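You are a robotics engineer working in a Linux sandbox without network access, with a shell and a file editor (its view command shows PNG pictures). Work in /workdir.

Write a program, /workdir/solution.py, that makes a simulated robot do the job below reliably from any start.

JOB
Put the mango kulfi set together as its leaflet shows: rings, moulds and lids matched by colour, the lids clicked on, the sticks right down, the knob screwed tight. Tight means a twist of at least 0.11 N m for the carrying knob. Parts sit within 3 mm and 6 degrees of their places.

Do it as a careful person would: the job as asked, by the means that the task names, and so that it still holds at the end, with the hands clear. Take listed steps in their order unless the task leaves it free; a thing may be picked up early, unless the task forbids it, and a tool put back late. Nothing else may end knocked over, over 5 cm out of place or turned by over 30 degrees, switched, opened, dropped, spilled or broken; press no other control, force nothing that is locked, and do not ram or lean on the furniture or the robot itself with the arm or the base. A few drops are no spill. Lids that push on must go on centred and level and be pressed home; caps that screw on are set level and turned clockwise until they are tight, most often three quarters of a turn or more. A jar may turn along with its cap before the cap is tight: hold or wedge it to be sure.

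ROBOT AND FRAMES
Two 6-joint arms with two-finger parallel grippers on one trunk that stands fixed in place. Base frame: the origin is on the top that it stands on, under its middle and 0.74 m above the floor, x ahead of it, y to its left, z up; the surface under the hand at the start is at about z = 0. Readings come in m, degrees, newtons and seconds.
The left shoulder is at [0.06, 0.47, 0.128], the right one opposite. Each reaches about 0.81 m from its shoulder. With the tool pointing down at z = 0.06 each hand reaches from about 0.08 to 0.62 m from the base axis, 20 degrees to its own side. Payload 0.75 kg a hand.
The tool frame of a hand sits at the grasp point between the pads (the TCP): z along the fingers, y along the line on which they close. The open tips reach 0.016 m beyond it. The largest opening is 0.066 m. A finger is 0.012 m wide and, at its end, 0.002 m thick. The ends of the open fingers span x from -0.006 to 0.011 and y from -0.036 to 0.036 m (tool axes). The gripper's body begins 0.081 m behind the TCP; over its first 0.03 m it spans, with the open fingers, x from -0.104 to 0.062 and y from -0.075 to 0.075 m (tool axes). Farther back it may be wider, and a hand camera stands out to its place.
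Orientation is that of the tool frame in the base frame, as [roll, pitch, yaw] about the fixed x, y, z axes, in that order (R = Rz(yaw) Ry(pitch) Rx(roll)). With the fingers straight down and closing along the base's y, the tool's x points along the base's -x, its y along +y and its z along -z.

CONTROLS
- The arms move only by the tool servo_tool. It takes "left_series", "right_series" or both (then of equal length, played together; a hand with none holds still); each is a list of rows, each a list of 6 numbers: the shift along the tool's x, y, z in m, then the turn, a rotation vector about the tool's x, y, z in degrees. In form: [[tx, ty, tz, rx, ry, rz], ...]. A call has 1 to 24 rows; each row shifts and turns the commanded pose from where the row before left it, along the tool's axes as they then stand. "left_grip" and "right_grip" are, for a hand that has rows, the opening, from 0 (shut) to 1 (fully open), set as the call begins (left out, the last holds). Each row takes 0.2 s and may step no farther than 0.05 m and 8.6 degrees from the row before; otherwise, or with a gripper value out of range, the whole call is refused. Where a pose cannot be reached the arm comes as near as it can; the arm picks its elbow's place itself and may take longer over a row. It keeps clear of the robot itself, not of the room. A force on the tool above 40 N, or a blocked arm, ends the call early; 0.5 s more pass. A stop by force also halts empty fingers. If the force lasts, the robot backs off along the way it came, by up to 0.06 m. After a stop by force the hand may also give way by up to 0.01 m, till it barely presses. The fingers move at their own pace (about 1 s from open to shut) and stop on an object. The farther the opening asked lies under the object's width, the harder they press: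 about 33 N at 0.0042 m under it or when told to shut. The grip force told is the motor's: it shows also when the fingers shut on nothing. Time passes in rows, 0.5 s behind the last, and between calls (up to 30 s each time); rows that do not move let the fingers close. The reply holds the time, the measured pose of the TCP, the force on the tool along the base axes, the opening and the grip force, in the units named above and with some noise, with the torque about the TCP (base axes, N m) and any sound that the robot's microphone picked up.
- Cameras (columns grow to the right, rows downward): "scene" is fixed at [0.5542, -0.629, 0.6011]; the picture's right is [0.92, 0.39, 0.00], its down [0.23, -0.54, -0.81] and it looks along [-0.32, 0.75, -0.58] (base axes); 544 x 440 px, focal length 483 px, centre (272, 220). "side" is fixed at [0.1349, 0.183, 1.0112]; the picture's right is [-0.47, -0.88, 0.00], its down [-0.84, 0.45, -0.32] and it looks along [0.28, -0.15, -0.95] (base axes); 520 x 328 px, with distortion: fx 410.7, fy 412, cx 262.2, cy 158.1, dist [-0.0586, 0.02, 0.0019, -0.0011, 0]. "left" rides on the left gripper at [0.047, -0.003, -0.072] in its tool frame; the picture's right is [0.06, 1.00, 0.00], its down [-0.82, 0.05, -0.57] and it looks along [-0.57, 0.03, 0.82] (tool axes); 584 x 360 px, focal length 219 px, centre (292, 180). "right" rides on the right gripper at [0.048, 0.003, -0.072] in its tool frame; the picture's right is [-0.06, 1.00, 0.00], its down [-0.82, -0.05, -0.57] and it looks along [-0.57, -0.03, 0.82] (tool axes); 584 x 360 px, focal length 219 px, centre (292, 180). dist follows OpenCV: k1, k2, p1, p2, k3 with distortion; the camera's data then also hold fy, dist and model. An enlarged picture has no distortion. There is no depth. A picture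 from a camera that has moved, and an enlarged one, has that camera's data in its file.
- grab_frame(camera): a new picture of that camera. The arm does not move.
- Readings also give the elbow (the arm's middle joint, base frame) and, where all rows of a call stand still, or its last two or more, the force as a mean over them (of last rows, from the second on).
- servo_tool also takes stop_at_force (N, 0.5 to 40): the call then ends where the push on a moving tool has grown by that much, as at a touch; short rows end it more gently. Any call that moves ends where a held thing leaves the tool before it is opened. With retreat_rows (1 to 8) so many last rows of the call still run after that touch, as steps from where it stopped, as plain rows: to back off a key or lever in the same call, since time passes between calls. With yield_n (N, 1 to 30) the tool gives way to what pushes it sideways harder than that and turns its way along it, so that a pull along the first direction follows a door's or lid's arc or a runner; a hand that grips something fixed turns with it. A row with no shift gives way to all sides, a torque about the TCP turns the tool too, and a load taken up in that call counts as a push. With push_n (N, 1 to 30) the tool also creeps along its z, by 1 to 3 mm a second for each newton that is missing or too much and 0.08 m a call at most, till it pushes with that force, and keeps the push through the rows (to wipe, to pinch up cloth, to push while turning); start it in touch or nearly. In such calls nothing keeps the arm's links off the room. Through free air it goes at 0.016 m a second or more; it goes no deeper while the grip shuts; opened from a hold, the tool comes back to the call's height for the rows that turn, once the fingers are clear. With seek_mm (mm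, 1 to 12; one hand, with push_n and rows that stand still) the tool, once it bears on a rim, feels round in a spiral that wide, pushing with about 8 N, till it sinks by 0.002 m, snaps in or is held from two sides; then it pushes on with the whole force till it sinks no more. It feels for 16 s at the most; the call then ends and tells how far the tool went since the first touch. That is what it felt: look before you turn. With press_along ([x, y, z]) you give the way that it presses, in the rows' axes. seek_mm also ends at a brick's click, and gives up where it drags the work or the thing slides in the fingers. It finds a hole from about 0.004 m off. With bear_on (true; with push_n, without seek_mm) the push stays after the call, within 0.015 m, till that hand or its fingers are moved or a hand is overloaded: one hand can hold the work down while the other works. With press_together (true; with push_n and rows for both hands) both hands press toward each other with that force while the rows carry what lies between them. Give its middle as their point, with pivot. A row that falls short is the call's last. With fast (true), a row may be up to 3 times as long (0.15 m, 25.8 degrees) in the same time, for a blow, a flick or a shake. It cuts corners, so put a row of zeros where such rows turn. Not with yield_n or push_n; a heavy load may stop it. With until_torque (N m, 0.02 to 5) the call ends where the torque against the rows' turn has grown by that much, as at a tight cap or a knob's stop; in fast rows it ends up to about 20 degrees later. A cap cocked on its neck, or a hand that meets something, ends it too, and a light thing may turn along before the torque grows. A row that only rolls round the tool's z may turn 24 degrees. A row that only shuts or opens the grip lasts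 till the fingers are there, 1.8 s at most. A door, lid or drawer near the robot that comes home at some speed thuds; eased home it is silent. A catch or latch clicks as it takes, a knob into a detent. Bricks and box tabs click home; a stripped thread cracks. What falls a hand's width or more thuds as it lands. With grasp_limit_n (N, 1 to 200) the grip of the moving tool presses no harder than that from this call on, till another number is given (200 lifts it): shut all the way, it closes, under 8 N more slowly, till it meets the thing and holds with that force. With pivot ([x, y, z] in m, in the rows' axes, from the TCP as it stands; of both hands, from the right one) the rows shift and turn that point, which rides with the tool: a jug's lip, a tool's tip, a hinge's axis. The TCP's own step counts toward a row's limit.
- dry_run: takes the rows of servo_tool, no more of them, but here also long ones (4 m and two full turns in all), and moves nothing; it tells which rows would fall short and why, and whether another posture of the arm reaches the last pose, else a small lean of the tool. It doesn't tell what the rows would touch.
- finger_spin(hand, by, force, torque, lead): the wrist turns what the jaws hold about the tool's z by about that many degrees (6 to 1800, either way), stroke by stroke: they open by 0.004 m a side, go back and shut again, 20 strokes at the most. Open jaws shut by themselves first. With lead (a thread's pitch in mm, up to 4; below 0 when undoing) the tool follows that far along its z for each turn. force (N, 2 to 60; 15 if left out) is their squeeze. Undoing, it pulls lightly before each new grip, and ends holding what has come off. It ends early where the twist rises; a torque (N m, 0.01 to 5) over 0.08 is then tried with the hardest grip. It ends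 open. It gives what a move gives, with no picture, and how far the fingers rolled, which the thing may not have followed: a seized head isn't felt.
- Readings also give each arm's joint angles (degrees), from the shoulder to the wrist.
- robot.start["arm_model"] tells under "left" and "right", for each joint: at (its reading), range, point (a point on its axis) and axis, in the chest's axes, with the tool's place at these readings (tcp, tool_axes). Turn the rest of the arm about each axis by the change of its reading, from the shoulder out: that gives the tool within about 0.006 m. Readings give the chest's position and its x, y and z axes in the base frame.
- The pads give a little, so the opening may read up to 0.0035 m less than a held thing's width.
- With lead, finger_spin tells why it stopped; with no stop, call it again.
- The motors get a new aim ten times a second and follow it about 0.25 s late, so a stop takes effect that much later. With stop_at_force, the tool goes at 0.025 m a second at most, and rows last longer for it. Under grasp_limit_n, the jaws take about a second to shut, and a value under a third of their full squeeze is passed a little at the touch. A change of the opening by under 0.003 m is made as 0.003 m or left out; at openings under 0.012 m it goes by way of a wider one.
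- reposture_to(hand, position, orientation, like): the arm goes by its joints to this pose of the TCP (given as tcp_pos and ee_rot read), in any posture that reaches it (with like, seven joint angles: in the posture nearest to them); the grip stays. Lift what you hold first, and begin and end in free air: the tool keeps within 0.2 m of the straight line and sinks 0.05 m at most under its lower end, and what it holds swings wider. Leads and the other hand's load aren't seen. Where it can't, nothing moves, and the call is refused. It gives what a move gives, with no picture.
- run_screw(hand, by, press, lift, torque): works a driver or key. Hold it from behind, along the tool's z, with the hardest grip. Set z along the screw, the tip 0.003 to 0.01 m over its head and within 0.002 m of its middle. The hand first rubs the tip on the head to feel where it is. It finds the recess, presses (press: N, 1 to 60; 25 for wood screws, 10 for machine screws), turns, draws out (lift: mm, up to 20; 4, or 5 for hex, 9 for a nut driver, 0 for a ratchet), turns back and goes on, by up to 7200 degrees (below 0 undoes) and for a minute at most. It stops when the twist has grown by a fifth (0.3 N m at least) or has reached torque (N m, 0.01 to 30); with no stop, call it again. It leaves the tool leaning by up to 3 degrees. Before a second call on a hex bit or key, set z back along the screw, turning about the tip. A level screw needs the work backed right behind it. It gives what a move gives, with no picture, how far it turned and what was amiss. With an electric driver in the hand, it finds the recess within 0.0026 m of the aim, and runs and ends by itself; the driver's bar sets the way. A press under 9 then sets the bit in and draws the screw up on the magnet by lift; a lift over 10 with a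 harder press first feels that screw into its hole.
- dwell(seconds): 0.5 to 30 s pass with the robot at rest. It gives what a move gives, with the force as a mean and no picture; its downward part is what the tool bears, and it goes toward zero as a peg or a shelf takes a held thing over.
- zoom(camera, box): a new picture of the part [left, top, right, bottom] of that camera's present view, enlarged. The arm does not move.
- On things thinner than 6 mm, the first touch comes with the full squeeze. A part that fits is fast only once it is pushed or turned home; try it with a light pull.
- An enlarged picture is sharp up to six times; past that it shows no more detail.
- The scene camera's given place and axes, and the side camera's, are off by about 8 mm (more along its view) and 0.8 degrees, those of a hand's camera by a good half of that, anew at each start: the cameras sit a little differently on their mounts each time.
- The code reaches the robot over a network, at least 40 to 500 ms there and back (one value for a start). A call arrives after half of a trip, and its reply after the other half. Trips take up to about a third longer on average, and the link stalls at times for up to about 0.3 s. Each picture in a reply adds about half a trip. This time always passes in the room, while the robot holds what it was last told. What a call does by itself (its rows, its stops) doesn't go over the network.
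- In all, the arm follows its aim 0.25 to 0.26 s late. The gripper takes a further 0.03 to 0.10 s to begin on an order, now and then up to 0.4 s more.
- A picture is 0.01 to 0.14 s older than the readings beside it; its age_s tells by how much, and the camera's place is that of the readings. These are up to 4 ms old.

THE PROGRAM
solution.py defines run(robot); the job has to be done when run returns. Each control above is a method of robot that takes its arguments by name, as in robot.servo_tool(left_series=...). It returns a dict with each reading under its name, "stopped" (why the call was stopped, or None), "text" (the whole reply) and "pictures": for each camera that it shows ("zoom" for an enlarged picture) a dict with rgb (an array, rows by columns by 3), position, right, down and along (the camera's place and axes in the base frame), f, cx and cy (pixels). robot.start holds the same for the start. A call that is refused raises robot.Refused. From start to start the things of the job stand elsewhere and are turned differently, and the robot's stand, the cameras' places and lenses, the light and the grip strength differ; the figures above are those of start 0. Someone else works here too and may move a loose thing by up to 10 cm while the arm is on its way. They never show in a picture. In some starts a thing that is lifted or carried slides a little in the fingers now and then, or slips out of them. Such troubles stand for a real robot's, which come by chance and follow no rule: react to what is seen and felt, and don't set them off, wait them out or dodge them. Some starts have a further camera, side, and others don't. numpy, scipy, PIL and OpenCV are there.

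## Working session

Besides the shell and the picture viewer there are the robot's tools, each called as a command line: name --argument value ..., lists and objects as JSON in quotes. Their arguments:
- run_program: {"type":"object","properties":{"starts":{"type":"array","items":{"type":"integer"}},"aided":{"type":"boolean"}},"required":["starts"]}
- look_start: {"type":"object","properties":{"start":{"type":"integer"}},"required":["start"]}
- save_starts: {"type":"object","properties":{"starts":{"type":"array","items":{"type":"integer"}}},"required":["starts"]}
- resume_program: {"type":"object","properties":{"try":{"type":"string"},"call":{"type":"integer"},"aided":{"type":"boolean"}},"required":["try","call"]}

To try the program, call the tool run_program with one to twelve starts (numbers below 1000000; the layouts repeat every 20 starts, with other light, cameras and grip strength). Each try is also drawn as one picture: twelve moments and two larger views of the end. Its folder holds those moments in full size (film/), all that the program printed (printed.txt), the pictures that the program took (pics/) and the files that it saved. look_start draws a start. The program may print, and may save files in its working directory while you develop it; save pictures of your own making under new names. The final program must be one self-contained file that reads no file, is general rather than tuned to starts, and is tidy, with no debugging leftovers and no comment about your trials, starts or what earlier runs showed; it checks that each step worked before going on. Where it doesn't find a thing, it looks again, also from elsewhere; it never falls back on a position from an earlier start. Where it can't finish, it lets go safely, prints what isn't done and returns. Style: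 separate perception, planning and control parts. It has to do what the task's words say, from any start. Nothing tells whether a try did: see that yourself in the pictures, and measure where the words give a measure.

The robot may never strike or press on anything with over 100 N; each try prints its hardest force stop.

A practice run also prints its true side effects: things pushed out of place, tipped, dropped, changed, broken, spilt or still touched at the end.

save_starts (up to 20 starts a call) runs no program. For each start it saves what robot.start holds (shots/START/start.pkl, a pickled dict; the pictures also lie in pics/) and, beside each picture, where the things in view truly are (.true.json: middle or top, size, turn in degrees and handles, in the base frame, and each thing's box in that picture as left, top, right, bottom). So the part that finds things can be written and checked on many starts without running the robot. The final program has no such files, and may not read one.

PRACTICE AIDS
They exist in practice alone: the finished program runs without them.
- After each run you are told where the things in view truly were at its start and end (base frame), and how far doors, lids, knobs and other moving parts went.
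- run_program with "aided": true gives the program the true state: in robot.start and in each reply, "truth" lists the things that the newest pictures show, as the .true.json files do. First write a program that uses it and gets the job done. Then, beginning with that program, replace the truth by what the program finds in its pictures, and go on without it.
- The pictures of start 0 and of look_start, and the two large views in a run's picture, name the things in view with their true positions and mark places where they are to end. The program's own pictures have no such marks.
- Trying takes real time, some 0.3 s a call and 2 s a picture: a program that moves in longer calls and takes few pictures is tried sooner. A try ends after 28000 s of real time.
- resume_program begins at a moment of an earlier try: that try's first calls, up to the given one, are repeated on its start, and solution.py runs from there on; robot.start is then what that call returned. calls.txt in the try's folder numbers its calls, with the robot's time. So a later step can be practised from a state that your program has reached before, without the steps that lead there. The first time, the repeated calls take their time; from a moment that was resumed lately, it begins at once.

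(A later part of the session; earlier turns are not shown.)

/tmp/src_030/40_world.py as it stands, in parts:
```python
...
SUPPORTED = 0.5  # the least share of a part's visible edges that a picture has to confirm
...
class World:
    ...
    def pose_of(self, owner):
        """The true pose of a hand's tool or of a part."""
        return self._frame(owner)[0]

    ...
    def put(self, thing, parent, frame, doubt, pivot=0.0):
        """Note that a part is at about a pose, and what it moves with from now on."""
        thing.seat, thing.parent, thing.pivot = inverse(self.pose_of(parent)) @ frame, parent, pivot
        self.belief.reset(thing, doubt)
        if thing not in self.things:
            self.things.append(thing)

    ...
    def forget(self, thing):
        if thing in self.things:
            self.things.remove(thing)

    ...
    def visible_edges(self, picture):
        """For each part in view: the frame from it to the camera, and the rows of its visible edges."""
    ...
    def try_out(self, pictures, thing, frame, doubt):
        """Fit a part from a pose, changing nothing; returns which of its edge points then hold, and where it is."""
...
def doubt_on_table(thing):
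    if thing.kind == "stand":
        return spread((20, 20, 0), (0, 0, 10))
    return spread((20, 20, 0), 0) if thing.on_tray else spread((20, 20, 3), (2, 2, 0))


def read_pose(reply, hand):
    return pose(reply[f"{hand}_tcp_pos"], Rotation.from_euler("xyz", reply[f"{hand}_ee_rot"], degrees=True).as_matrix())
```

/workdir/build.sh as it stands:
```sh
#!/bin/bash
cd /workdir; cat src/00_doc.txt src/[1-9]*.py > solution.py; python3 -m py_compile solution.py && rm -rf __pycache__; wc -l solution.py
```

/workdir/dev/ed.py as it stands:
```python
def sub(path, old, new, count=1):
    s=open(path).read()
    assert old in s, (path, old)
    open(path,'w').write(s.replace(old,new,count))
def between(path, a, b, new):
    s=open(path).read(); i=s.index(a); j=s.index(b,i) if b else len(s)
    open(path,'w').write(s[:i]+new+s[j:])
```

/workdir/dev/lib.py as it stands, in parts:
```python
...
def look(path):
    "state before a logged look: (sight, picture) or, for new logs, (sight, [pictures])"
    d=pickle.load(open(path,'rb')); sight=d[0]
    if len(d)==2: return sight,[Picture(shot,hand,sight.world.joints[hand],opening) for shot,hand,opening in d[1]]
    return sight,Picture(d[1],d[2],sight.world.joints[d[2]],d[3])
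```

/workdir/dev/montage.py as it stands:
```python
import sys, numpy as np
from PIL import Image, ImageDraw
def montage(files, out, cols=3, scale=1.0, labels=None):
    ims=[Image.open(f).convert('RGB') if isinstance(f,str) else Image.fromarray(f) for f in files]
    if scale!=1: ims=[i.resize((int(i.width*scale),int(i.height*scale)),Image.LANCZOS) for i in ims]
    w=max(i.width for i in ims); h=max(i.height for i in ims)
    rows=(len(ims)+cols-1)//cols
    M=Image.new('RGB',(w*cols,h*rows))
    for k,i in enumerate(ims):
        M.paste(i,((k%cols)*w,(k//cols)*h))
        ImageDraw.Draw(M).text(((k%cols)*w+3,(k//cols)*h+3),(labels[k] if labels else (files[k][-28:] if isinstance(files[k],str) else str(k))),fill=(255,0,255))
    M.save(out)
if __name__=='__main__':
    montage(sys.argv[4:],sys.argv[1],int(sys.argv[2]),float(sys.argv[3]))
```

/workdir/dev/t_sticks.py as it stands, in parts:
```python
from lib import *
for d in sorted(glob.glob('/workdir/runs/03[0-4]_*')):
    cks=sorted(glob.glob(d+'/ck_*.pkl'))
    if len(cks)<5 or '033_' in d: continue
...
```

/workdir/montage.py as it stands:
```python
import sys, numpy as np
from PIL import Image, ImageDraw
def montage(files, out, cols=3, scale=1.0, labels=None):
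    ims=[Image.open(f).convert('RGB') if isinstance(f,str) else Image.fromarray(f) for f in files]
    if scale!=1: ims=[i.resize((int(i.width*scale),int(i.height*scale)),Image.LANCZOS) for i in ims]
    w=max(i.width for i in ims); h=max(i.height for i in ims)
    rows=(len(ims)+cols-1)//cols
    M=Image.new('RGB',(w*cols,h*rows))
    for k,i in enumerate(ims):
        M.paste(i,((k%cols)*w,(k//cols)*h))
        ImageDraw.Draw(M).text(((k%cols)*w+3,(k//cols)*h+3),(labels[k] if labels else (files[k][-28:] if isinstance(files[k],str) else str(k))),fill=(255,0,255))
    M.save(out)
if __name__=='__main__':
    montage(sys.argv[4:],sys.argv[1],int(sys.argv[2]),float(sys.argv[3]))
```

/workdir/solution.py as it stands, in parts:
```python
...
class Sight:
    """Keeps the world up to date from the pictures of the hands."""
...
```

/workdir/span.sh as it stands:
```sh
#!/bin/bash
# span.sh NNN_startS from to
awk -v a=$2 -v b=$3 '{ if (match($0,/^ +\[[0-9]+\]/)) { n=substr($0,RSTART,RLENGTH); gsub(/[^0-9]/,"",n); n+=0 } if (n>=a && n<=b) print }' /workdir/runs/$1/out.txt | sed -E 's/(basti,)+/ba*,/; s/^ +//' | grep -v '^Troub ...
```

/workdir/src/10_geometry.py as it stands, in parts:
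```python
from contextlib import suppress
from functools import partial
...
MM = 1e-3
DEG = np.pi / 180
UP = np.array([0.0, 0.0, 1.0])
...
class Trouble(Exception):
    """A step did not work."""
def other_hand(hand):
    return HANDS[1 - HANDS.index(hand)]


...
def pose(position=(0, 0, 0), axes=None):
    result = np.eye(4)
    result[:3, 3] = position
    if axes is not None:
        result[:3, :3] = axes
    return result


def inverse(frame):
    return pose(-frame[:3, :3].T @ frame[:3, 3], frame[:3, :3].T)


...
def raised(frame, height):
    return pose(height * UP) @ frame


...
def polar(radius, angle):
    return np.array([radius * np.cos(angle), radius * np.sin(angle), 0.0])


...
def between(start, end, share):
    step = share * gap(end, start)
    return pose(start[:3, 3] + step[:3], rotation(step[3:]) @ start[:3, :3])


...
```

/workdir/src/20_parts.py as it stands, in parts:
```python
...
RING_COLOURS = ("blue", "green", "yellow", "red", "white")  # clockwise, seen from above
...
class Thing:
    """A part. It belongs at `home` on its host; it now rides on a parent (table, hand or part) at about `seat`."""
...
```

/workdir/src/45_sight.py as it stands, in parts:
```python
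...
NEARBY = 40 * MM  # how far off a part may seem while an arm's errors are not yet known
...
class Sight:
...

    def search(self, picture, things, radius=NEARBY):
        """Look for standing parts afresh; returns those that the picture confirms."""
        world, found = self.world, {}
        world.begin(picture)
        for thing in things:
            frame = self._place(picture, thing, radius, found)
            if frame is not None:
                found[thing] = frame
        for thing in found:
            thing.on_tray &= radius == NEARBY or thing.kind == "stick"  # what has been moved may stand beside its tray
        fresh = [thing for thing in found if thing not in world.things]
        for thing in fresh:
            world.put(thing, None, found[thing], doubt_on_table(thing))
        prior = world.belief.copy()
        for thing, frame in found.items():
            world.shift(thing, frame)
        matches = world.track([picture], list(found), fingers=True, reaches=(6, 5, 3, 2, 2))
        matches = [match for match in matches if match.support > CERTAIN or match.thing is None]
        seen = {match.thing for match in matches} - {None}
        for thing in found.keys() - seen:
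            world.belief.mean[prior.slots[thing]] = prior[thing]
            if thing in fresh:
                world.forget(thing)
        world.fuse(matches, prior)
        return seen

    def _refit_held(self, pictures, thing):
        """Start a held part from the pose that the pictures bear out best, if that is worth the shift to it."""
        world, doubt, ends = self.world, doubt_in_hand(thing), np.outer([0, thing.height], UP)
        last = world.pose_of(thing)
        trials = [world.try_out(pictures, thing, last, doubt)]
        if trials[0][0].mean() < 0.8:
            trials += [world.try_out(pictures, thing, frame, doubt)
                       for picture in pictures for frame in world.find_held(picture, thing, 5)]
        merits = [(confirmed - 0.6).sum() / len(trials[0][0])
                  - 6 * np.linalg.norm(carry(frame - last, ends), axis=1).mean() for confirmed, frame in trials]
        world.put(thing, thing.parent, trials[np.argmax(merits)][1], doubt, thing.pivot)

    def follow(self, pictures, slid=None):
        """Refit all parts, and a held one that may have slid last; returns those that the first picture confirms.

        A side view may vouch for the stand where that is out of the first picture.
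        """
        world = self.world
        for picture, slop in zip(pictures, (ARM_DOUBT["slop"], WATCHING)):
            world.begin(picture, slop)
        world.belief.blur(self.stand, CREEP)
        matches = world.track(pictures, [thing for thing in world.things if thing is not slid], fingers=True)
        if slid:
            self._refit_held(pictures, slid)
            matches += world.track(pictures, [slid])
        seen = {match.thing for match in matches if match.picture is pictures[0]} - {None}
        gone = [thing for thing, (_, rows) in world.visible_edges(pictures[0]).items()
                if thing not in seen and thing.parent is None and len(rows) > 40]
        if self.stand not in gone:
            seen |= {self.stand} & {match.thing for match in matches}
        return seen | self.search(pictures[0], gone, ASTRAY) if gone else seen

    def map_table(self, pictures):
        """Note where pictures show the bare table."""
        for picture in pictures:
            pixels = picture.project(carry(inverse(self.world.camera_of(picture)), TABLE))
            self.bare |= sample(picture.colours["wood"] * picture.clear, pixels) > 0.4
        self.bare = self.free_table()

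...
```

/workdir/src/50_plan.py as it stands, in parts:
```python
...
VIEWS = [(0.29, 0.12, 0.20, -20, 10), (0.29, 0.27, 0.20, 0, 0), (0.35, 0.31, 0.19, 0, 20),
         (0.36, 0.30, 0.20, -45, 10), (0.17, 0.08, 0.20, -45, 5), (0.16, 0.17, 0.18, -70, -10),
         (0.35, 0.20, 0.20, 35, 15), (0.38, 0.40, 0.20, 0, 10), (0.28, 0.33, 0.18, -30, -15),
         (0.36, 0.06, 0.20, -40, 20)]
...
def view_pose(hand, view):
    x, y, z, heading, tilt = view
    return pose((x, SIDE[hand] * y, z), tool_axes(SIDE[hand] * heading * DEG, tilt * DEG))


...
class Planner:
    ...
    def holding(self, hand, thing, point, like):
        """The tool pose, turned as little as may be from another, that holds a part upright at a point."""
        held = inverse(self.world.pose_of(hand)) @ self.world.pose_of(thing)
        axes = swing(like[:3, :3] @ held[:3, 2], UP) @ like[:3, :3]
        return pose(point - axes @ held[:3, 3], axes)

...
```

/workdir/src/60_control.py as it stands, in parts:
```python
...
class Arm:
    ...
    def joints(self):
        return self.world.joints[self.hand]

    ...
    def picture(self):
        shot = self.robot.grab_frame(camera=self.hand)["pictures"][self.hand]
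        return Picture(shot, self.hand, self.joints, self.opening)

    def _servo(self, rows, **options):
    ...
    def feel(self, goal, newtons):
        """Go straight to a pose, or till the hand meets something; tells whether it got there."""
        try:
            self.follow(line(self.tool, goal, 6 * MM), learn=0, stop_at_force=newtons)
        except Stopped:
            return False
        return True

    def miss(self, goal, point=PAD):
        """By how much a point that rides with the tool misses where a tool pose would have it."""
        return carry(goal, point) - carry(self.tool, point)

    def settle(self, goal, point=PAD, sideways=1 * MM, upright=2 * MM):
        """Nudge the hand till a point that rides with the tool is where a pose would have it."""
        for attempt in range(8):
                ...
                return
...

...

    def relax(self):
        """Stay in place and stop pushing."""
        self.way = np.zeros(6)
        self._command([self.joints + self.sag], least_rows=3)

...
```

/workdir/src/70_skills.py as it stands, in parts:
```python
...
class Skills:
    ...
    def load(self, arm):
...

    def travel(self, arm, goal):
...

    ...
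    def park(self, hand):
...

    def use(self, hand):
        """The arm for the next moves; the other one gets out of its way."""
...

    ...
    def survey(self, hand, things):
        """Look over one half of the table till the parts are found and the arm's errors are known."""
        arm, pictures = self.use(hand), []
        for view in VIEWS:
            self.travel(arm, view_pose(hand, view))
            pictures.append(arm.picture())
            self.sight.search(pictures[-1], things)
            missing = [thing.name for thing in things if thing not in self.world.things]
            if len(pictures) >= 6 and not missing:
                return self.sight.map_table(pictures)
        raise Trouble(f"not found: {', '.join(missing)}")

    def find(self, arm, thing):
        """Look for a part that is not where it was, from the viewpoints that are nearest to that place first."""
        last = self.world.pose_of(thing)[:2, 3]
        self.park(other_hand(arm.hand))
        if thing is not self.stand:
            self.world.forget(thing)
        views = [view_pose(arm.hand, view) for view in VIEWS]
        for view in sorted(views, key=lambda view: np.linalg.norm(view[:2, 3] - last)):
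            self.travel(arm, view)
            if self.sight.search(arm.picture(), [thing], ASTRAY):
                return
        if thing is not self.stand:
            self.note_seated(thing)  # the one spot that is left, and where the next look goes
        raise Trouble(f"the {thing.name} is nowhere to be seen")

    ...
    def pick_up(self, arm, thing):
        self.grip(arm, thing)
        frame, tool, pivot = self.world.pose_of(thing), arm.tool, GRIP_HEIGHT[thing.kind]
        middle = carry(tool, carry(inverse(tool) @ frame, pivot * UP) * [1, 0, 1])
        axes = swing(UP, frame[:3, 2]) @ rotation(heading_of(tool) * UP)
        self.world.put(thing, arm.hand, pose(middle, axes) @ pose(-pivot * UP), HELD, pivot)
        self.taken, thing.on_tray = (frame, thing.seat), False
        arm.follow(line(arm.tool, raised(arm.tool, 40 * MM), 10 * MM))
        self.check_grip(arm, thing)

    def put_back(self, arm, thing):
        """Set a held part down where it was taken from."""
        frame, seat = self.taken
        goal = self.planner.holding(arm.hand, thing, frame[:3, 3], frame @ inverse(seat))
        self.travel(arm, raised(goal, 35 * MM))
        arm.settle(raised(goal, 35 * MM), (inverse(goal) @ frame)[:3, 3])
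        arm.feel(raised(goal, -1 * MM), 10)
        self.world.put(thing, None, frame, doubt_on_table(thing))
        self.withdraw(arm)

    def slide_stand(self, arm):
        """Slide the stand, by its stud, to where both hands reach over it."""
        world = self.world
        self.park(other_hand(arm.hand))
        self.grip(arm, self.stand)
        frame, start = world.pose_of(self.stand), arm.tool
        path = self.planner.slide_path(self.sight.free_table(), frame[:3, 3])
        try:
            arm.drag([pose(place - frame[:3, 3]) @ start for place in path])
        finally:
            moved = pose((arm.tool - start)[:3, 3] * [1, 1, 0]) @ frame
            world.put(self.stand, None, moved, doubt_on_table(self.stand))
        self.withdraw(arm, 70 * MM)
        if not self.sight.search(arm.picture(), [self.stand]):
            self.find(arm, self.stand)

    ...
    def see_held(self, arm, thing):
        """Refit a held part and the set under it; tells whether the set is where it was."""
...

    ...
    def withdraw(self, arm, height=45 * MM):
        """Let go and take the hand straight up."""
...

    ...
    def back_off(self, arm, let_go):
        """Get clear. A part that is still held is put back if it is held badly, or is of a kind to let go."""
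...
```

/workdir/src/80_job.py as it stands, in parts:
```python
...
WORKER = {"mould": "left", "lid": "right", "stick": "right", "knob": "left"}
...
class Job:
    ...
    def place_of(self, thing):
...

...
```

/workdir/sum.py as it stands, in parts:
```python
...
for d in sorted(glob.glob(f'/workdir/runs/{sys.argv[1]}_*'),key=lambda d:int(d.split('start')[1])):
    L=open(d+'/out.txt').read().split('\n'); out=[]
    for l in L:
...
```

View /workdir/view/a.png

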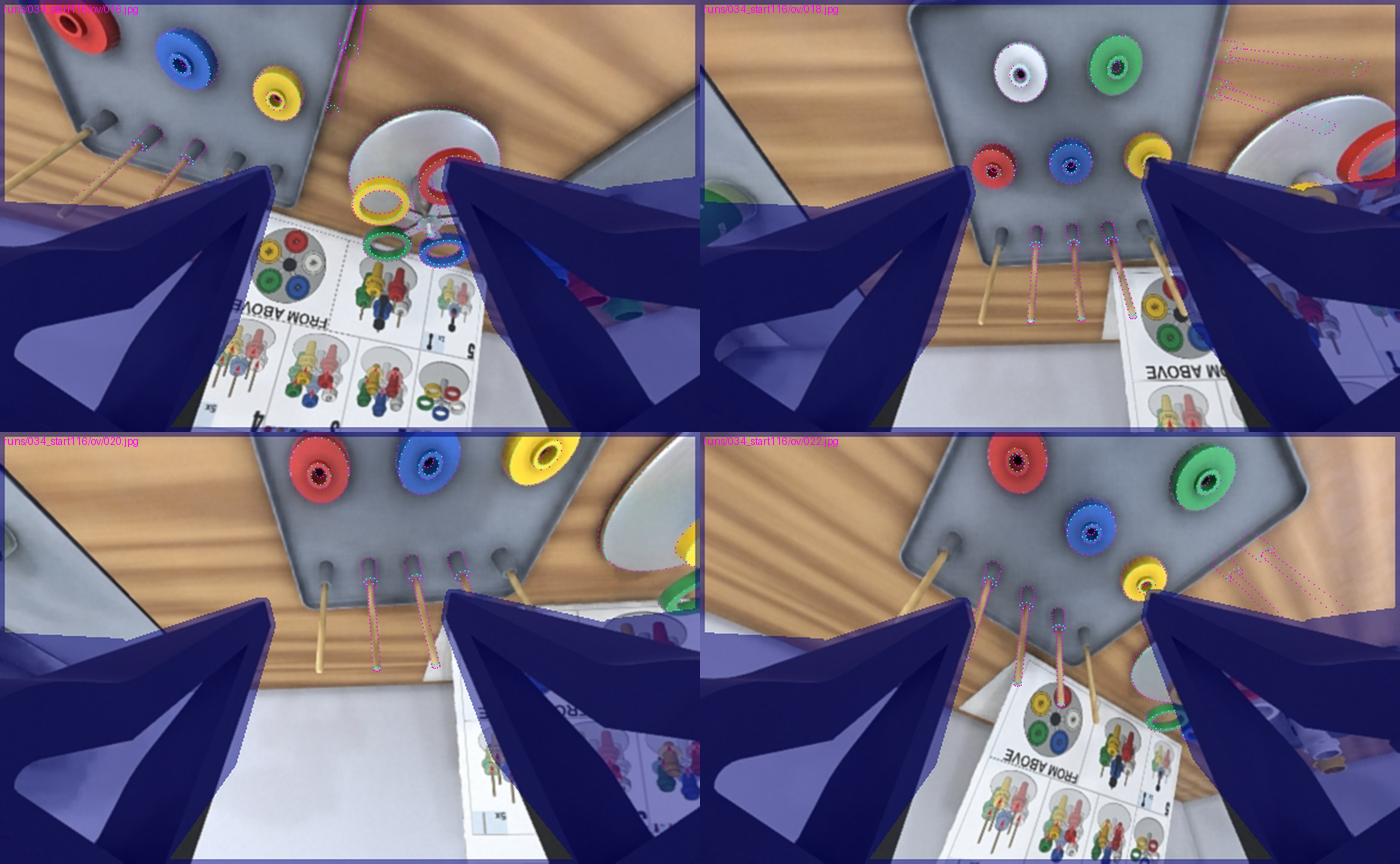

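```bash
cd /workdir && python3 - <<'EOF'
import sys; sys.path.insert(0,'dev')
from ed import sub
sub('src/10_geometry.py','from contextlib import suppress','from collections import Counter\nfrom contextlib import suppress')
sub('src/45_sight.py','''        gone = [thing for thing, (_, rows) in world.visible_edges(pictures[0]).items()
                if thing not in seen and thing.parent is None and len(rows) > 40]
''','''        gone = self.missed(pictures[0], seen)
''')
sub('src/45_sight.py','''    def search(self, picture, things, radius=NEARBY):
''','''    def missed(self, picture, seen):
        """The standing parts that should be in plain view, and are not among those that were seen."""
        return [thing for thing, (_, rows) in self.world.visible_edges(picture).items()
                if thing not in seen and thing.parent is None and len(rows) > 40]

    def search(self, picture, things, radius=NEARBY):
''')
sub('src/45_sight.py','''    def _refit_held(self, pictures, thing):
''','''    def take_stock(self, picture, things, sightings):
        """Count the sightings of some parts; a single one that the next clear view does not bear out was false."""
        seen = self.search(picture, things)
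        sightings.update(seen)
        for thing in self.missed(picture, seen):
            if sightings[thing] == 1 and thing is not self.stand:
                self.world.forget(thing)
                del sightings[thing]

    def _refit_held(self, pictures, thing):
''')
sub('src/70_skills.py','''        """Look over one half of the table till the parts are found and the arm's errors are known."""
        arm, pictures = self.use(hand), []
        for view in VIEWS:
            self.travel(arm, view_pose(hand, view))
            pictures.append(arm.picture())
            self.sight.search(pictures[-1], things)
            missing = [thing.name for thing in things if thing not in self.world.things]
            if len(pictures) >= 6 and not missing:
                return self.sight.map_table(pictures)
        raise Trouble(f"not found: {', '.join(missing)}")
''','''        """Look over one half of the table till the arm's errors are known and each part has been seen twice."""
        arm, pictures, sightings = self.use(hand), [], Counter()
        for view in VIEWS:
            self.travel(arm, view_pose(hand, view))
            pictures.append(arm.picture())
            self.sight.take_stock(pictures[-1], things, sightings)
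            if len(pictures) >= 6 and all(sightings[thing] > 1 for thing in things):
                break
        missing = [thing.name for thing in things if thing not in self.world.things]
        if missing:
            raise Trouble(f"not found: {', '.join(missing)}")
        self.sight.map_table(pictures)
''')
EOF
cat > dev/t_survey.py <<'EOF'
"replay logged surveys: python3 t_survey.py glob"
from lib import *
import re
for d in sorted(glob.glob('/workdir/runs/'+sys.argv[1])):
    txt=open(d+'/out.txt').read(); head=txt[:txt.index('== step 1 done')]
    calls=[(int(a),b) for a,b in re.findall(r'\[(\d+)\] search (.)',head)]
    sight,_=look(f'{d}/ov/{calls[0][0]:03d}.pkl'); w=sight.world; st=sight.stand
    moulds=[Thing('mould',c,st) for c in RING_COLOURS]
    parts={'l':[st]+moulds+[Thing('knob','black',st)],'r':[st]+[Thing('lid',m.colour,m) for m in moulds]+[Thing('stick','bamboo') for m in moulds]}
    counts={'l':Counter(),'r':Counter()}; dropped=[]
    for n,h in calls:
        s2,pics=look(f'{d}/ov/{n:03d}.pkl'); w.joints.update(s2.world.joints); w.openings.update(s2.world.openings)
        before=set(w.things); sight.take_stock(pics[0],parts[h],counts[h]); dropped+=[f'{n}:{t.name}' for t in before-set(w.things)]
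    ref=pickle.load(open(sorted(glob.glob(d+'/ck_*.pkl'))[1],'rb'))[0]
    far=[(t.name,(w.pose_of(t)[:2,3]*1e3).round()) for t in w.things if min(np.linalg.norm(w.pose_of(t)[:3,3]-ref.place_of(u)) for u in ref.world.things if u.name==t.name)>.004]
    print(d[-8:],*(''.join(str(counts[h][t]) for t in parts[h]) for h in 'lr'),dropped,far,flush=True)
EOF
cd dev; (python3 t_survey.py '034_start11[3-7]' > /tmp/a.txt &  python3 t_survey.py '034_start1[12][0-28-9]' > /tmp/b.txt; wait); cat /tmp/a.txt /tmp/b.txt
```

```text
start113 4134462 36444213332 ['7:blue mould', '20:bamboo stick'] []
start114 5211341 36346423323 ['20:bamboo stick'] []
start115 4422341 36446333543 [] []
start116 4323452 46454221441 ['18:bamboo stick', '18:bamboo stick', '20:bamboo stick'] [('bamboo stick', array([ 459., -342.])), ('bamboo stick', array([ 454., -162.]))]
start117 5311331 35426513212 ['20:bamboo stick', '20:bamboo stick'] []
start118 5311331 35436433331 ['20:bamboo stick'] []
start119 4321341 36446433443 [] []
start120 6311451 35425233643 [] []
start121 5312341 25446223333 [] []
start122 6422351 36436423231 [] []
```

```bash
cd /workdir && python3 - <<'EOF'
import sys; sys.path.insert(0,'dev')
from ed import sub, between
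sub('src/10_geometry.py','from collections import Counter\n','')
between('src/45_sight.py','    def take_stock(','    def _refit_held','''    def take_stock(self, picture, things):
        """Look for some parts, and drop earlier finds whose places are in plain view and show nothing of them."""
        world = self.world
        for thing in self.missed(picture, self.search(picture, things)):
            if thing in things and thing is not self.stand:
                confirmed, _ = world.try_out([picture], thing, world.pose_of(thing), doubt_on_table(thing))
                if confirmed.mean() < SUPPORTED:
                    world.forget(thing)

''')
between('src/70_skills.py','        """Look over one half of the table','    def find(self','''        """Look over one half of the table till the parts are found and the arm's errors are known."""
        arm, pictures = self.use(hand), []
        for view in VIEWS:
            self.travel(arm, view_pose(hand, view))
            pictures.append(arm.picture())
            self.sight.take_stock(pictures[-1], things)
            missing = [thing.name for thing in things if thing not in self.world.things]
            if len(pictures) >= 6 and not missing:
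                return self.sight.map_table(pictures)
        raise Trouble(f"not found: {', '.join(missing)}")

''')
sub('dev/t_survey.py',"counts={'l':Counter(),'r':Counter()}; dropped=[]","dropped=[]; tr=w.try_out\n    def spy(p,t,*a):\n        o=tr(p,t,*a); dropped.append(f'({n}:{t.kind} {o[0].mean():.2f})'); return o\n    w.try_out=spy")
sub('dev/t_survey.py',",counts[h])",")")
sub('dev/t_survey.py',"*(''.join(str(counts[h][t]) for t in parts[h]) for h in 'lr'),dropped,far","len(w.things),*dropped,far")
EOF
cd dev; (python3 t_survey.py '034_start11*' > /tmp/a.txt &  (python3 t_survey.py '034_start12*';python3 t_survey.py '032_*') > /tmp/b.txt; wait); cat /tmp/a.txt /tmp/b.txt
```

```text
start113 17 (7:mould 0.86) (20:stick 0.67) []
start114 17 (20:stick 0.72) (22:stick 0.72) []
start115 17 []
start116 17 (18:stick 0.15) (18:stick 0.22) 18:bamboo stick 18:bamboo stick (20:stick 0.88) [('bamboo stick', array([ 459., -342.])), ('bamboo stick', array([ 454., -162.]))]
start117 17 (20:stick 0.80) (20:stick 0.77) (20:stick 0.70) (22:stick 0.69) []
start118 17 (20:stick 0.96) []
start119 17 (13:mould 0.93) (24:stick 0.84) []
start120 17 []
start121 17 []
start122 17 (22:stick 0.75) (22:stick 0.63) []
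start110 17 []
start111 17 []
start112 17 (13:mould 0.96) []
```

```bash
cd /workdir && ./build.sh && cp solution.py dev/solution_035.py
grep -H "!!" runs/02[6-9]_*/out.txt runs/03*/out.txt | grep -v "032_start111\|028_start50\|027_start48" | sed 's#runs/##; s#/out.txt:##' | cut -c1-120; grep -H "not held" runs/02[0-5]*/out.txt | grep '!!' | sed 's#runs/##; s#/out.txt:##'| cut -c1-120 | head; ./span.sh 034_start113 185 206 | cut -c1-150;  ./span.sh 034_start113 553 582 | cut -c1-150
```

```text
1685 solution.py
026_start41   [182] !! press_home: the red lid is not where it was put
026_start41   [291] !! lower: the blue lid cannot be made out in the fingers
026_start43   [234] !! press: stopped in row 4 (right hand): the force on the tool passed its limit at 41 N (the reading
026_start53   [410] !! lower: the bamboo stick does not sit right
026_start54   [56] !! aim: stopped in row 4 (left hand): the held thing left the tool; the commanded pose is now the mea
026_start56   [233] !! press_home: the white lid has not clicked on
028_start52   [220] !! lower: the white lid does not sit right
028_start52   [290] !! press_home: the yellow lid has not clicked on
028_start52   [310] !! press: stopped in row 5 (right hand): the force on the tool passed its limit at 40 N (the reading
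029_start50   [69] !! see_held: the red mould cannot be made out in the fingers
030_start61   [205] !! lower: the red lid does not sit right
030_start62   [435] !! thread: the bamboo stick does not sit right
032_start112   [294] !! lower: the yellow lid does not sit right
034_start113   [196] !! lower: the white lid does not sit right
034_start113   [567] !! lower: the black knob does not sit right
034_start116   [192] !! lower: the blue lid does not sit right
021_start27   [106] !! grip: the red mould is not held as it should be
[188] follow r ststa,whlid,whmou held [0.4 -0.1 -0.1 0.1 0.6 -0.0] 88/170 
[188] see_held tip [-1.8 -1.3 5.2] 
[192] settle 3x [0.1 0.2 7.8]->[-0.7 0.0 0.3] 
[194] press 8 F[-1.6 -4.3 6.6] z114.8 
[196] follow r blmou,remou,ststa,whlid,whmou held [0.2 0.0 -0.2 -0.2 1.7 0.1] 83/168 
[196] see_held tip [2.6 -2.4 0.3] 
[196] !! lower: the white lid does not sit right
[201] follow r blmou,remou,ststa,whlid,whmou held [0.4 -0.1 0.1 -0.0 2.0 0.0] 91/169 
[201] see_held tip [-2.2 -0.0 15.2] 
[204] settle 2x [0.0 -1.3 -2.6]->[0.4 -0.0 0.5] 
[206] press 8 F[-0.1 -0.6 8.4] z105.5 
[555] grip black knob at [268.4 281.1 4.0] open 30.5 head -42 tilt 0 clear 97 
[561] follow l ba*,blkno,bllid,blmou,grlid,grmou,relid,ststa,whlid held [0.3 0.2 -0.3 -0.2 0.1 -0.0] 94/104 
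[561] see_held tip [-3.2 0.8 10.1] 
[563] settle 1x [-1.4 -2.4 3.8]->[-0.6 0.1 -1.0] 
[565] press 8 F[0.5 -3.3 5.8] z181.8 
[567] follow l ba*,blkno,bllid,grlid,grmou,relid,ststa,whlid,yelid,yemou held [2.4 0.1 -0.2 -0.0 1.6 -0.0] 90/107 (3s)
[567] see_held tip [2.0 0.8 1.1] 
[567] !! lower: the black knob does not sit right
[572] follow l ba*,blkno,bllid,blmou,grlid,grmou,relid,ststa,whlid,yelid held [4.2 0.2 -0.5 -0.2 2.9 -0.0] 97/107 
[572] see_held tip [-4.8 0.2 12.5] 
[575] press 8 F[0.1 0.1 6.3] z176.2 
[577] follow l ba*,blkno,bllid,blmou,grlid,grmou,relid,ststa,whlid,yelid,yemou held [0.1 -0.2 0.1 0.2 0.1 -0.0] 92/104 
[577] see_held tip [-0.7 0.0 -5.0] 
[577] lower black knob off 0.6 z 7.2 tilt 0.2 F[0.1 0.1 6.3] head 285 
```

```bash
cd /workdir && ./span.sh 026_start54 50 75 | cut -c1-170; cat span.sh
```

```text
[53] grip blue mould at [452.7 248.8 4.0] open 34.3 head -29 tilt 12 clear 16 
[56] >> stopped in row 4 (left hand): the held thing left the tool; the commanded pose is now the measured one
[56] !! aim: stopped in row 4 (left hand): the held thing left the tool; the commanded pose is now the measured one
[62] follow l ba*,bllid,blmou,grlid,relid,ststa,whlid 
== step 3 done at call 63, 20s
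[66] follow l grmou,whmou,yemou 
[70] grip white mould at [362.8 289.3 4.0] open 34.7 head -31 tilt 12 clear 15 
[73] follow l ba*,bllid,blmou,grlid,relid,ststa,whlid,whmou held [-1.1 0.2 0.9 -0.3 -0.1 0.1] 
[75] settle 1x [-1.7 -1.1 -0.5]->[-0.9 0.1 1.7] 
#!/bin/bash
# span.sh NNN_startS from to
awk -v a=$2 -v b=$3 '{ if (match($0,/^ +\[[0-9]+\]/)) { n=substr($0,RSTART,RLENGTH); gsub(/[^0-9]/,"",n); n+=0 } if (n>=a && n<=b) print }' /workdir/runs/$1/out.txt | sed -E 's/(basti,)+/ba*,/; s/^ +//' | grep -v '^Trouble' | cut -c1-${4:-150}
```

```bash
cd /workdir && python3 - <<'EOF'
import pickle,numpy as np
L=pickle.load(open('runs/032_start111/log.pkl','rb'))
for n,name,k,r in L:
    if n in (389,390,391,392,393) or n>=835 and n<848:
        if name=='servo_tool' and 'right_series' in k: print(n,len(k['right_series']),{a:b for a,b in k.items() if 'series' not in a},r['right_tcp_pos'],r['right_ee_rot'],r['right_contact_force'],r['right_opening'],(r['stopped'] or '')[:40])
EOF
ls runs/032_start111/ov/*.jpg | tail -2; python3 montage.py view/a.png 2 0.55 $(ls runs/032_start111/ov/*[0-9].jpg | tail -2 | head -1) runs/032_start111/film/11*.png
```

```text
389 1 {'grasp_limit_n': 200, 'right_grip': 0.3181818181818181} [0.4151, -0.1148, 0.1539] [176.7, 30.9, -170.3] [0.7, 1.2, 1.3] 0.0211 
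390 10 {'stop_at_force': 15} [0.4156, -0.1151, 0.1221] [176.7, 30.9, -170.7] [0.0, 0.5, 2.0] 0.0211 
391 1 {'grasp_limit_n': 200, 'right_grip': 0.0} [0.4163, -0.1151, 0.1212] [176.7, 31.2, -170.7] [-0.8, 0.2, 4.2] 0.0043 
392 8 {} [0.4178, -0.1152, 0.1594] [176.9, 31.5, -170.6] [1.0, 1.1, -3.2] 0.0043 
393 24 {} [0.2366, 0.0405, 0.2484] [176.9, 32.5, -93.5] [-1.5, -3.6, -2.3] 0.0043 
836 24 {} [0.1674, -0.0807, 0.1983] [178.9, 4.5, -138.9] [0.6, 0.5, 1.4] 0.0043 
838 3 {} [0.1677, -0.0808, 0.197] [178.9, 4.4, -138.9] [0.0, 0.2, -1.4] 0.0043 
839 6 {} [0.1673, -0.0802, 0.2271] [178.8, 4.3, -139.0] [0.4, 0.8, -1.9] 0.0043 
840 20 {} [0.4128, -0.1145, 0.1547] [176.6, 31.4, 174.8] [-0.2, 1.2, 0.7] 0.0043 
841 2 {} [0.414, -0.112, 0.1558] [176.6, 31.7, 174.7] [-3.1, -4.3, -1.1] 0.0043 
842 2 {} [0.4145, -0.1111, 0.1567] [176.5, 31.8, 174.6] [-3.1, -4.6, -1.6] 0.0043 
843 11 {'stop_at_force': 10} [0.4158, -0.1118, 0.1504] [176.7, 32.2, 174.9] [-0.9, -1.0, -0.3] 0.0043 stopped in row 6 (right hand): the force
844 3 {} [0.4147, -0.1122, 0.1532] [177.3, 31.9, 175.2] [-3.7, -5.2, -0.8] 0.0043 
845 1 {'grasp_limit_n': 200, 'right_grip': 0.2772727272727273} [0.4144, -0.1119, 0.153] [177.2, 31.8, 175.1] [-2.5, -2.6, -0.3] 0.0183 
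846 7 {} [0.4161, -0.1102, 0.1956] [178.1, 31.4, 175.4] [1.4, 1.3, -2.0] 0.0183 
847 1 {'grasp_limit_n': 200, 'right_grip': 1.0} [0.4157, -0.1102, 0.1968] [178.2, 31.4, 175.6] [2.1, 2.2, -1.4] 0.0659 
runs/032_start111/ov/833s.jpg
runs/032_start111/ov/837.jpg
```

View /workdir/view/a.png

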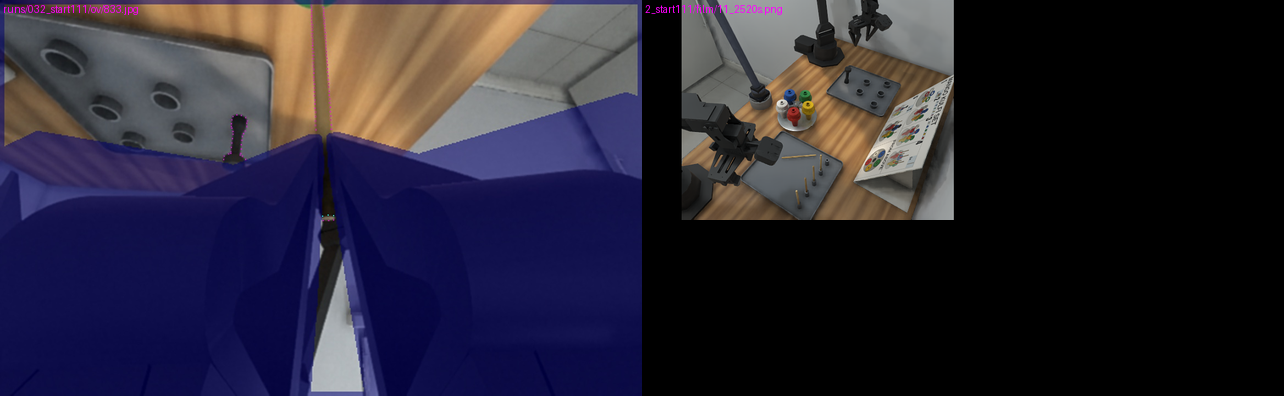

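```bash
cd /workdir && python3 - <<'EOF'
import sys; sys.path.insert(0,'dev')
from ed import sub, between
sub('src/60_control.py','''    def relax(self):
''','''    def seek(self):
        """Feel round for the hole on whose rim a held part rests, and push the part in."""
        down = read_pose(self.reply, self.hand)[:3, :3].T @ -UP
        with suppress(Stopped):
            self._servo([[0.0] * 6] * 3, push_n=6, seek_mm=5, press_along=down.tolist())
        self.aim = read_pose(self.reply, self.hand)

    def relax(self):
''')
sub('src/70_skills.py','''        arm.feel(raised(goal, -1 * MM), 10)
        self.world.put(thing, None''','''        arm.feel(raised(goal, -1 * MM), 10)
        if arm.miss(goal)[2] < -10 * MM:
            arm.seek()
        self.world.put(thing, None''')
EOF
cat > solution.py <<'EOF'
import sys; sys.path.insert(0,'/workdir/dev')
import harness
from lib import *
def after(job,spy):
    s=job.skills; arm=s.use('right')
    for t in sorted(job.sticks,key=lambda t:-job.place_of(t)[1])[:4]:
        s.pick_up(arm,t); z=spy.n; s.travel(arm,view_pose('right',VIEWS[1]))
        s.back_off(arm,WORKER); t.on_tray=True
        for n,name,k,r in spy.log[-7:]:
            if 'seek_mm' in k or 'stop_at_force' in k: print('##',n,r['right_tcp_pos'],r['right_ee_rot'],r['right_contact_force'])
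def run(robot): harness.run(robot,resume='032_start111/ck_385.pkl',last=0,after=after)
EOF
```

```text
(no output)
```

resume_program --try "032_start111" --call 385

```text
start 111: the program ran to its end; ended at 870 s after 78 calls; force stops 0; side effects: none; picture: runs/035_start111/film.png
truly, at the start (base frame, m): kulfi stand middle [0.371, 0.065, 0.047], turned 25.0 degrees; red kulfi mould middle [0.45, 0.33, 0.045], turned -90.0 degrees; yellow kulfi mould middle [0.36, 0.37, 0.045], turned -90.0 degrees; green kulfi mould middle [0.45, 0.41, 0.045], turned -90.0 degrees; blue kulfi mould middle [0.45, 0.25, 0.045], turned -90.0 degrees; white kulfi mould middle [0.36, 0.29, 0.045], turned -90.0 degrees; bamboo stick middle [0.419, -0.111, 0.069], turned -89.0 degrees; bamboo stick middle [0.42, -0.156, 0.069], turned -89.0 degrees; bamboo stick middle [0.422, -0.201, 0.069], turned -89.0 degrees; bamboo stick middle [0.422, -0.246, 0.069], turned -89.0 degrees; bamboo stick middle [0.424, -0.291, 0.069], turned -89.0 degrees; red mould lid middle [0.328, -0.283, 0.015], turned -89.0 degrees; yellow mould lid middle [0.325, -0.123, 0.015], turned -89.0 degrees; green mould lid middle [0.241, -0.165, 0.015], turned -89.0 degrees; blue mould lid middle [0.327, -0.203, 0.015], turned -89.0 degrees; white mould lid middle [0.243, -0.245, 0.015], turned -89.0 degrees
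truly, at the end (base frame, m): kulfi stand middle [0.192, 0.017, 0.047], turned 27.0 degrees; red kulfi mould middle [0.217, -0.031, 0.055], turned -142.0 degrees; yellow kulfi mould middle [0.246, 0.027, 0.055], turned -140.0 degrees; green kulfi mould middle [0.2, 0.074, 0.055], turned -152.0 degrees; blue kulfi mould middle [0.142, 0.043, 0.055], turned -141.0 degrees; white kulfi mould middle [0.153, -0.022, 0.055], turned -138.0 degrees; bamboo stick middle [0.421, -0.11, 0.069], turned -113.0 degrees; bamboo stick middle [0.486, -0.168, 0.015], turned -64.0 degrees; bamboo stick middle [0.419, -0.201, 0.069], turned -113.0 degrees; bamboo stick middle [0.422, -0.246, 0.069], turned -113.0 degrees; bamboo stick middle [0.423, -0.291, 0.069], turned -89.0 degrees; red mould lid middle [0.217, -0.031, 0.095], turned -68.0 degrees; yellow mould lid middle [0.246, 0.027, 0.095], turned -89.0 degrees; green mould lid middle [0.2, 0.074, 0.095], turned -73.0 degrees; blue mould lid middle [0.142, 0.043, 0.095], turned -112.0 degrees; white mould lid middle [0.153, -0.022, 0.095], turned -61.0 degrees
```

```bash
cd /workdir && cp dev/solution_035.py solution.py; cat $(ls -d runs/035_*)/out.txt | cut -c1-260
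```

```text
   [387] follow r basti,basti,basti  
   [392] settle 2x [-0.6 0.7 -1.4]->[0.1 0.3 0.9] 
   [393] grip bamboo stick at [417.7 -111.0 4.0] open 4.3 head 15 tilt 22 clear 17 
   [400] settle 2x [0.2 0.6 2.3]->[-0.6 -0.4 0.6] 
## 401 [0.4171, -0.1123, 0.1217] [178.3, 21.1, 175.3] [-0.3, 0.3, 4.3]
   [407] follow r basti,basti,basti,basti,basti  
   [411] settle 1x [0.8 -0.8 -1.4]->[0.8 -0.3 0.6] 
   [412] grip bamboo stick at [418.4 -156.3 4.0] open 4.3 head 11 tilt 22 clear 16 
   [420] settle 3x [2.0 -0.2 2.1]->[0.0 0.9 0.3] 
   [421] >> stopped in row 6 (right hand): the force on the tool changed by as much as was asked; the commanded pose now lies on the row's line, as far along as the tool got
   [422] >> the right tool went since the first touch: [-0.0036, -0.004, -0.002]
   [425] >> heard: thud
## 421 [0.4202, -0.1599, 0.1507] [177.9, 21.7, 175.2] [0.1, -0.4, -0.2]
## 422 [0.416, -0.1631, 0.1486] [177.4, 21.8, 175.0] [3.7, 2.8, 8.1]
   [428] search r   
   [428] follow r basti,basti,basti,basti  
   [432] grip bamboo stick at [418.5 -201.2 4.0] open 4.7 head 7 tilt 22 clear 16 
   [438] settle 1x [2.6 2.0 2.9]->[-0.4 -0.7 1.0] 
## 439 [0.4177, -0.2024, 0.1203] [177.8, 21.2, 175.1] [-1.6, -0.7, 4.6]
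   [445] search r   
   [445] follow r basti,basti,basti,basti  
   [449] grip bamboo stick at [419.6 -246.4 4.0] open 4.3 head 17 tilt 22 clear 15 
   [458] settle 4x [3.9 0.9 2.8]->[-0.8 0.4 0.1] 
## 459 [0.4178, -0.2472, 0.1225] [177.5, 21.3, 175.0] [-1.1, -0.5, 4.9]
```

```bash
cd /workdir && python3 - <<'EOF'
import sys; sys.path.insert(0,'dev')
from ed import sub, between
between('src/60_control.py','    def seek(self):','    def relax(self):','')
between('src/70_skills.py','    def put_back(self','    def slide_stand','''    def put_back(self, arm, thing):
        """Set a held part down where it was taken from, trying round that place while it lands on a rim."""
        frame, seat = self.taken
        goal = self.planner.holding(arm.hand, thing, frame[:3, 3], frame @ inverse(seat))
        for attempt in range(13):
            over = pose(polar(np.sqrt(attempt) * MM, attempt * 137 * DEG) + 35 * MM * UP) @ goal
            self.travel(arm, over)
            arm.settle(over, (inverse(goal) @ frame)[:3, 3])
            arm.feel(raised(over, -36 * MM), 10)
            if arm.miss(goal)[2] > -10 * MM:
                break
        self.world.put(thing, None, frame, doubt_on_table(thing))
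        self.withdraw(arm)

''')
sub('src/70_skills.py','self.taken, thing.on_tray = (frame, thing.seat), False','self.taken, thing.on_tray = (self.world.pose_of(thing), thing.seat), False')
EOF
cat > solution.py <<'EOF'
import sys; sys.path.insert(0,'/workdir/dev')
import harness
from lib import *
def after(job,spy):
    s=job.skills
    for hand,things in (('left',job.moulds[:3]+[job.knob]),('right',job.sticks+job.lids[:1])):
      arm=s.use(hand)
      for t in things:
        s.pick_up(arm,t); z=spy.n; s.travel(arm,view_pose(hand,VIEWS[0])); s.see_held(arm,t); s.park(other_hand(hand))
        s.back_off(arm,WORKER); print('##',t.name,sum('stop_at_force' in k for n,name,k,r in spy.log if n>z),'descents')
def run(robot): harness.run(robot,resume='034_start114/'+CK,last=0,after=after)
EOF
ck=$(ls runs/034_start114 | grep ck_ | sed -n 3p); echo $ck; sed -i "s/'+CK/$ck'/" solution.py; tail -1 solution.py
```

```text
ck_047.pkl
def run(robot): harness.run(robot,resume='034_start114/ck_047.pkl',last=0,after=after)
```

resume_program --try "034_start114" --call 47

```text
start 114: the program ran to its end; ended at 737 s after 264 calls; force stops 0; side effects: none; picture: runs/036_start114/film.png
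truly, at the start (base frame, m): kulfi stand middle [0.314, 0.075, 0.047], turned 157.0 degrees; red kulfi mould middle [0.45, 0.33, 0.045], turned -90.0 degrees; yellow kulfi mould middle [0.36, 0.37, 0.045], turned -90.0 degrees; green kulfi mould middle [0.45, 0.41, 0.045], turned -90.0 degrees; blue kulfi mould middle [0.45, 0.25, 0.045], turned -90.0 degrees; white kulfi mould middle [0.36, 0.29, 0.045], turned -90.0 degrees; bamboo stick middle [0.437, -0.099, 0.069], turned -85.0 degrees; bamboo stick middle [0.44, -0.144, 0.069], turned -85.0 degrees; bamboo stick middle [0.444, -0.189, 0.069], turned -85.0 degrees; bamboo stick middle [0.447, -0.234, 0.069], turned -85.0 degrees; bamboo stick middle [0.451, -0.279, 0.069], turned -85.0 degrees; red mould lid middle [0.356, -0.276, 0.015], turned -85.0 degrees; yellow mould lid middle [0.343, -0.117, 0.015], turned -85.0 degrees; green mould lid middle [0.261, -0.164, 0.015], turned -85.0 degrees; blue mould lid middle [0.349, -0.197, 0.015], turned -85.0 degrees; white mould lid middle [0.268, -0.243, 0.015], turned -85.0 degrees
truly, at the end (base frame, m): kulfi stand middle [0.18, 0.016, 0.047], turned 158.0 degrees; red kulfi mould middle [0.45, 0.33, 0.045], turned -90.0 degrees; yellow kulfi mould middle [0.359, 0.369, 0.045], turned -90.0 degrees; green kulfi mould middle [0.449, 0.41, 0.045], turned -89.0 degrees; blue kulfi mould middle [0.449, 0.249, 0.045], turned -90.0 degrees; white kulfi mould middle [0.36, 0.29, 0.045], turned -90.0 degrees; bamboo stick middle [0.441, -0.082, 0.012], turned -86.0 degrees; bamboo stick middle [0.442, -0.146, 0.069], turned -104.0 degrees; bamboo stick middle [0.457, -0.166, 0.013], turned -70.0 degrees; bamboo stick middle [0.448, -0.234, 0.069], turned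 -98.0 degrees; bamboo stick middle [0.45, -0.299, 0.015], turned 127.0 degrees; red mould lid middle [0.357, -0.277, 0.015], turned -86.0 degrees; yellow mould lid middle [0.345, -0.118, 0.015], turned -86.0 degrees; green mould lid middle [0.263, -0.164, 0.015], turned -86.0 degrees; blue mould lid middle [0.351, -0.197, 0.015], turned -86.0 degrees; white mould lid middle [0.269, -0.244, 0.015], turned -86.0 degrees
```

```bash
cd /workdir && cp dev/solution_035.py solution.py; grep -E "##|!!|>>|Error|File" $(ls -d runs/036_*)/out.txt | cut -c1-140
```

```text
## blue mould 1 descents
## green mould 1 descents
## yellow mould 1 descents
## black knob 1 descents
   [166] >> stopped in row 5 (right hand): the force on the tool changed by as much as was asked; the commanded pose now lies on the row's l
   [170] >> stopped in row 6 (right hand): the force on the tool changed by as much as was asked; the commanded pose now lies on the row's l
   [177] >> stopped in row 6 (right hand): the force on the tool changed by as much as was asked; the commanded pose now lies on the row's l
## bamboo stick 4 descents
## bamboo stick 1 descents
   [231] >> stopped in row 5 (right hand): the force on the tool changed by as much as was asked; the commanded pose now lies on the row's l
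   [235] >> stopped in row 5 (right hand): the force on the tool changed by as much as was asked; the commanded pose now lies on the row's l
   [239] >> heard: thud
## bamboo stick 3 descents
## bamboo stick 1 descents
   [285] >> stopped in row 5 (right hand): the force on the tool changed by as much as was asked; the commanded pose now lies on the row's l
   [288] >> stopped in row 6 (right hand): the force on the tool changed by as much as was asked; the commanded pose now lies on the row's l
   [294] >> stopped in row 6 (right hand): the force on the tool changed by as much as was asked; the commanded pose now lies on the row's l
## bamboo stick 4 descents
   [301] !! grip: the right hand cannot reach the place of the blue lid
  File "/workdir/dev/harness.py", line 81, in run
  File "solution.py", line 9, in after
  File "/workdir/src/70_skills.py", line 133, in pick_up
  File "/workdir/dev/harness.py", line 26, in g
  File "/workdir/src/70_skills.py", line 120, in grip
  File "/workdir/src/70_skills.py", line 106, in approach
  File "/workdir/src/50_plan.py", line 147, in grasp
  File "/workdir/src/50_plan.py", line 143, in least_tilt
```

```bash
cd /workdir && python3 - <<'EOF'
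import sys; sys.path.insert(0,'dev')
from ed import sub, between
between('src/70_skills.py','    def put_back(self','    def slide_stand','''    def put_back(self, arm, thing):
        """Set a held part down where it was taken from."""
        frame, seat = self.taken
        goal = self.planner.holding(arm.hand, thing, frame[:3, 3], frame @ inverse(seat))
        self.travel(arm, raised(goal, 35 * MM))
        arm.settle(raised(goal, 35 * MM), (inverse(goal) @ frame)[:3, 3])
        arm.feel(raised(goal, -1 * MM), 10)
        self.world.put(thing, None, frame, doubt_on_table(thing))
        self.withdraw(arm)

''')
EOF
./build.sh; diff solution.py dev/solution_035.py; cp solution.py dev/solution_037.py
grep -n -i "trial\|start [0-9]\|debug\|TODO\|earlier run" solution.py; grep -n "print(" solution.py; awk 'length>120' solution.py | wc -l
```

```text
1685 solution.py
1361c1361
<         self.taken, thing.on_tray = (self.world.pose_of(thing), thing.seat), False
---
>         self.taken, thing.on_tray = (frame, thing.seat), False
851:        trials = [world.try_out(pictures, thing, last, doubt)]
852:        if trials[0][0].mean() < 0.8:
853:            trials += [world.try_out(pictures, thing, frame, doubt)
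855:        merits = [(confirmed - 0.6).sum() / len(trials[0][0])
856:                  - 6 * np.linalg.norm(carry(frame - last, ends), axis=1).mean() for confirmed, frame in trials]
857:        world.put(thing, thing.parent, trials[np.argmax(merits)][1], doubt, thing.pivot)
1617:                print(f"Trouble: {error}.")
1674:        print(f"Not done: {', '.join(missing)}." if missing else "The set is put together.")
1683:        print(f"Giving up: {trouble}.")
0
```

```bash
cd /workdir && sed -i 's/\btrials\b/fits/g' src/45_sight.py && ./build.sh && cp solution.py dev/solution_037.py && sed -n 846,858p solution.py
```

```text
1685 solution.py

    def _refit_held(self, pictures, thing):
        """Start a held part from the pose that the pictures bear out best, if that is worth the shift to it."""
        world, doubt, ends = self.world, doubt_in_hand(thing), np.outer([0, thing.height], UP)
        last = world.pose_of(thing)
        fits = [world.try_out(pictures, thing, last, doubt)]
        if fits[0][0].mean() < 0.8:
            fits += [world.try_out(pictures, thing, frame, doubt)
                       for picture in pictures for frame in world.find_held(picture, thing, 5)]
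        merits = [(confirmed - 0.6).sum() / len(fits[0][0])
                  - 6 * np.linalg.norm(carry(frame - last, ends), axis=1).mean() for confirmed, frame in fits]
        world.put(thing, thing.parent, fits[np.argmax(merits)][1], doubt, thing.pivot)
```

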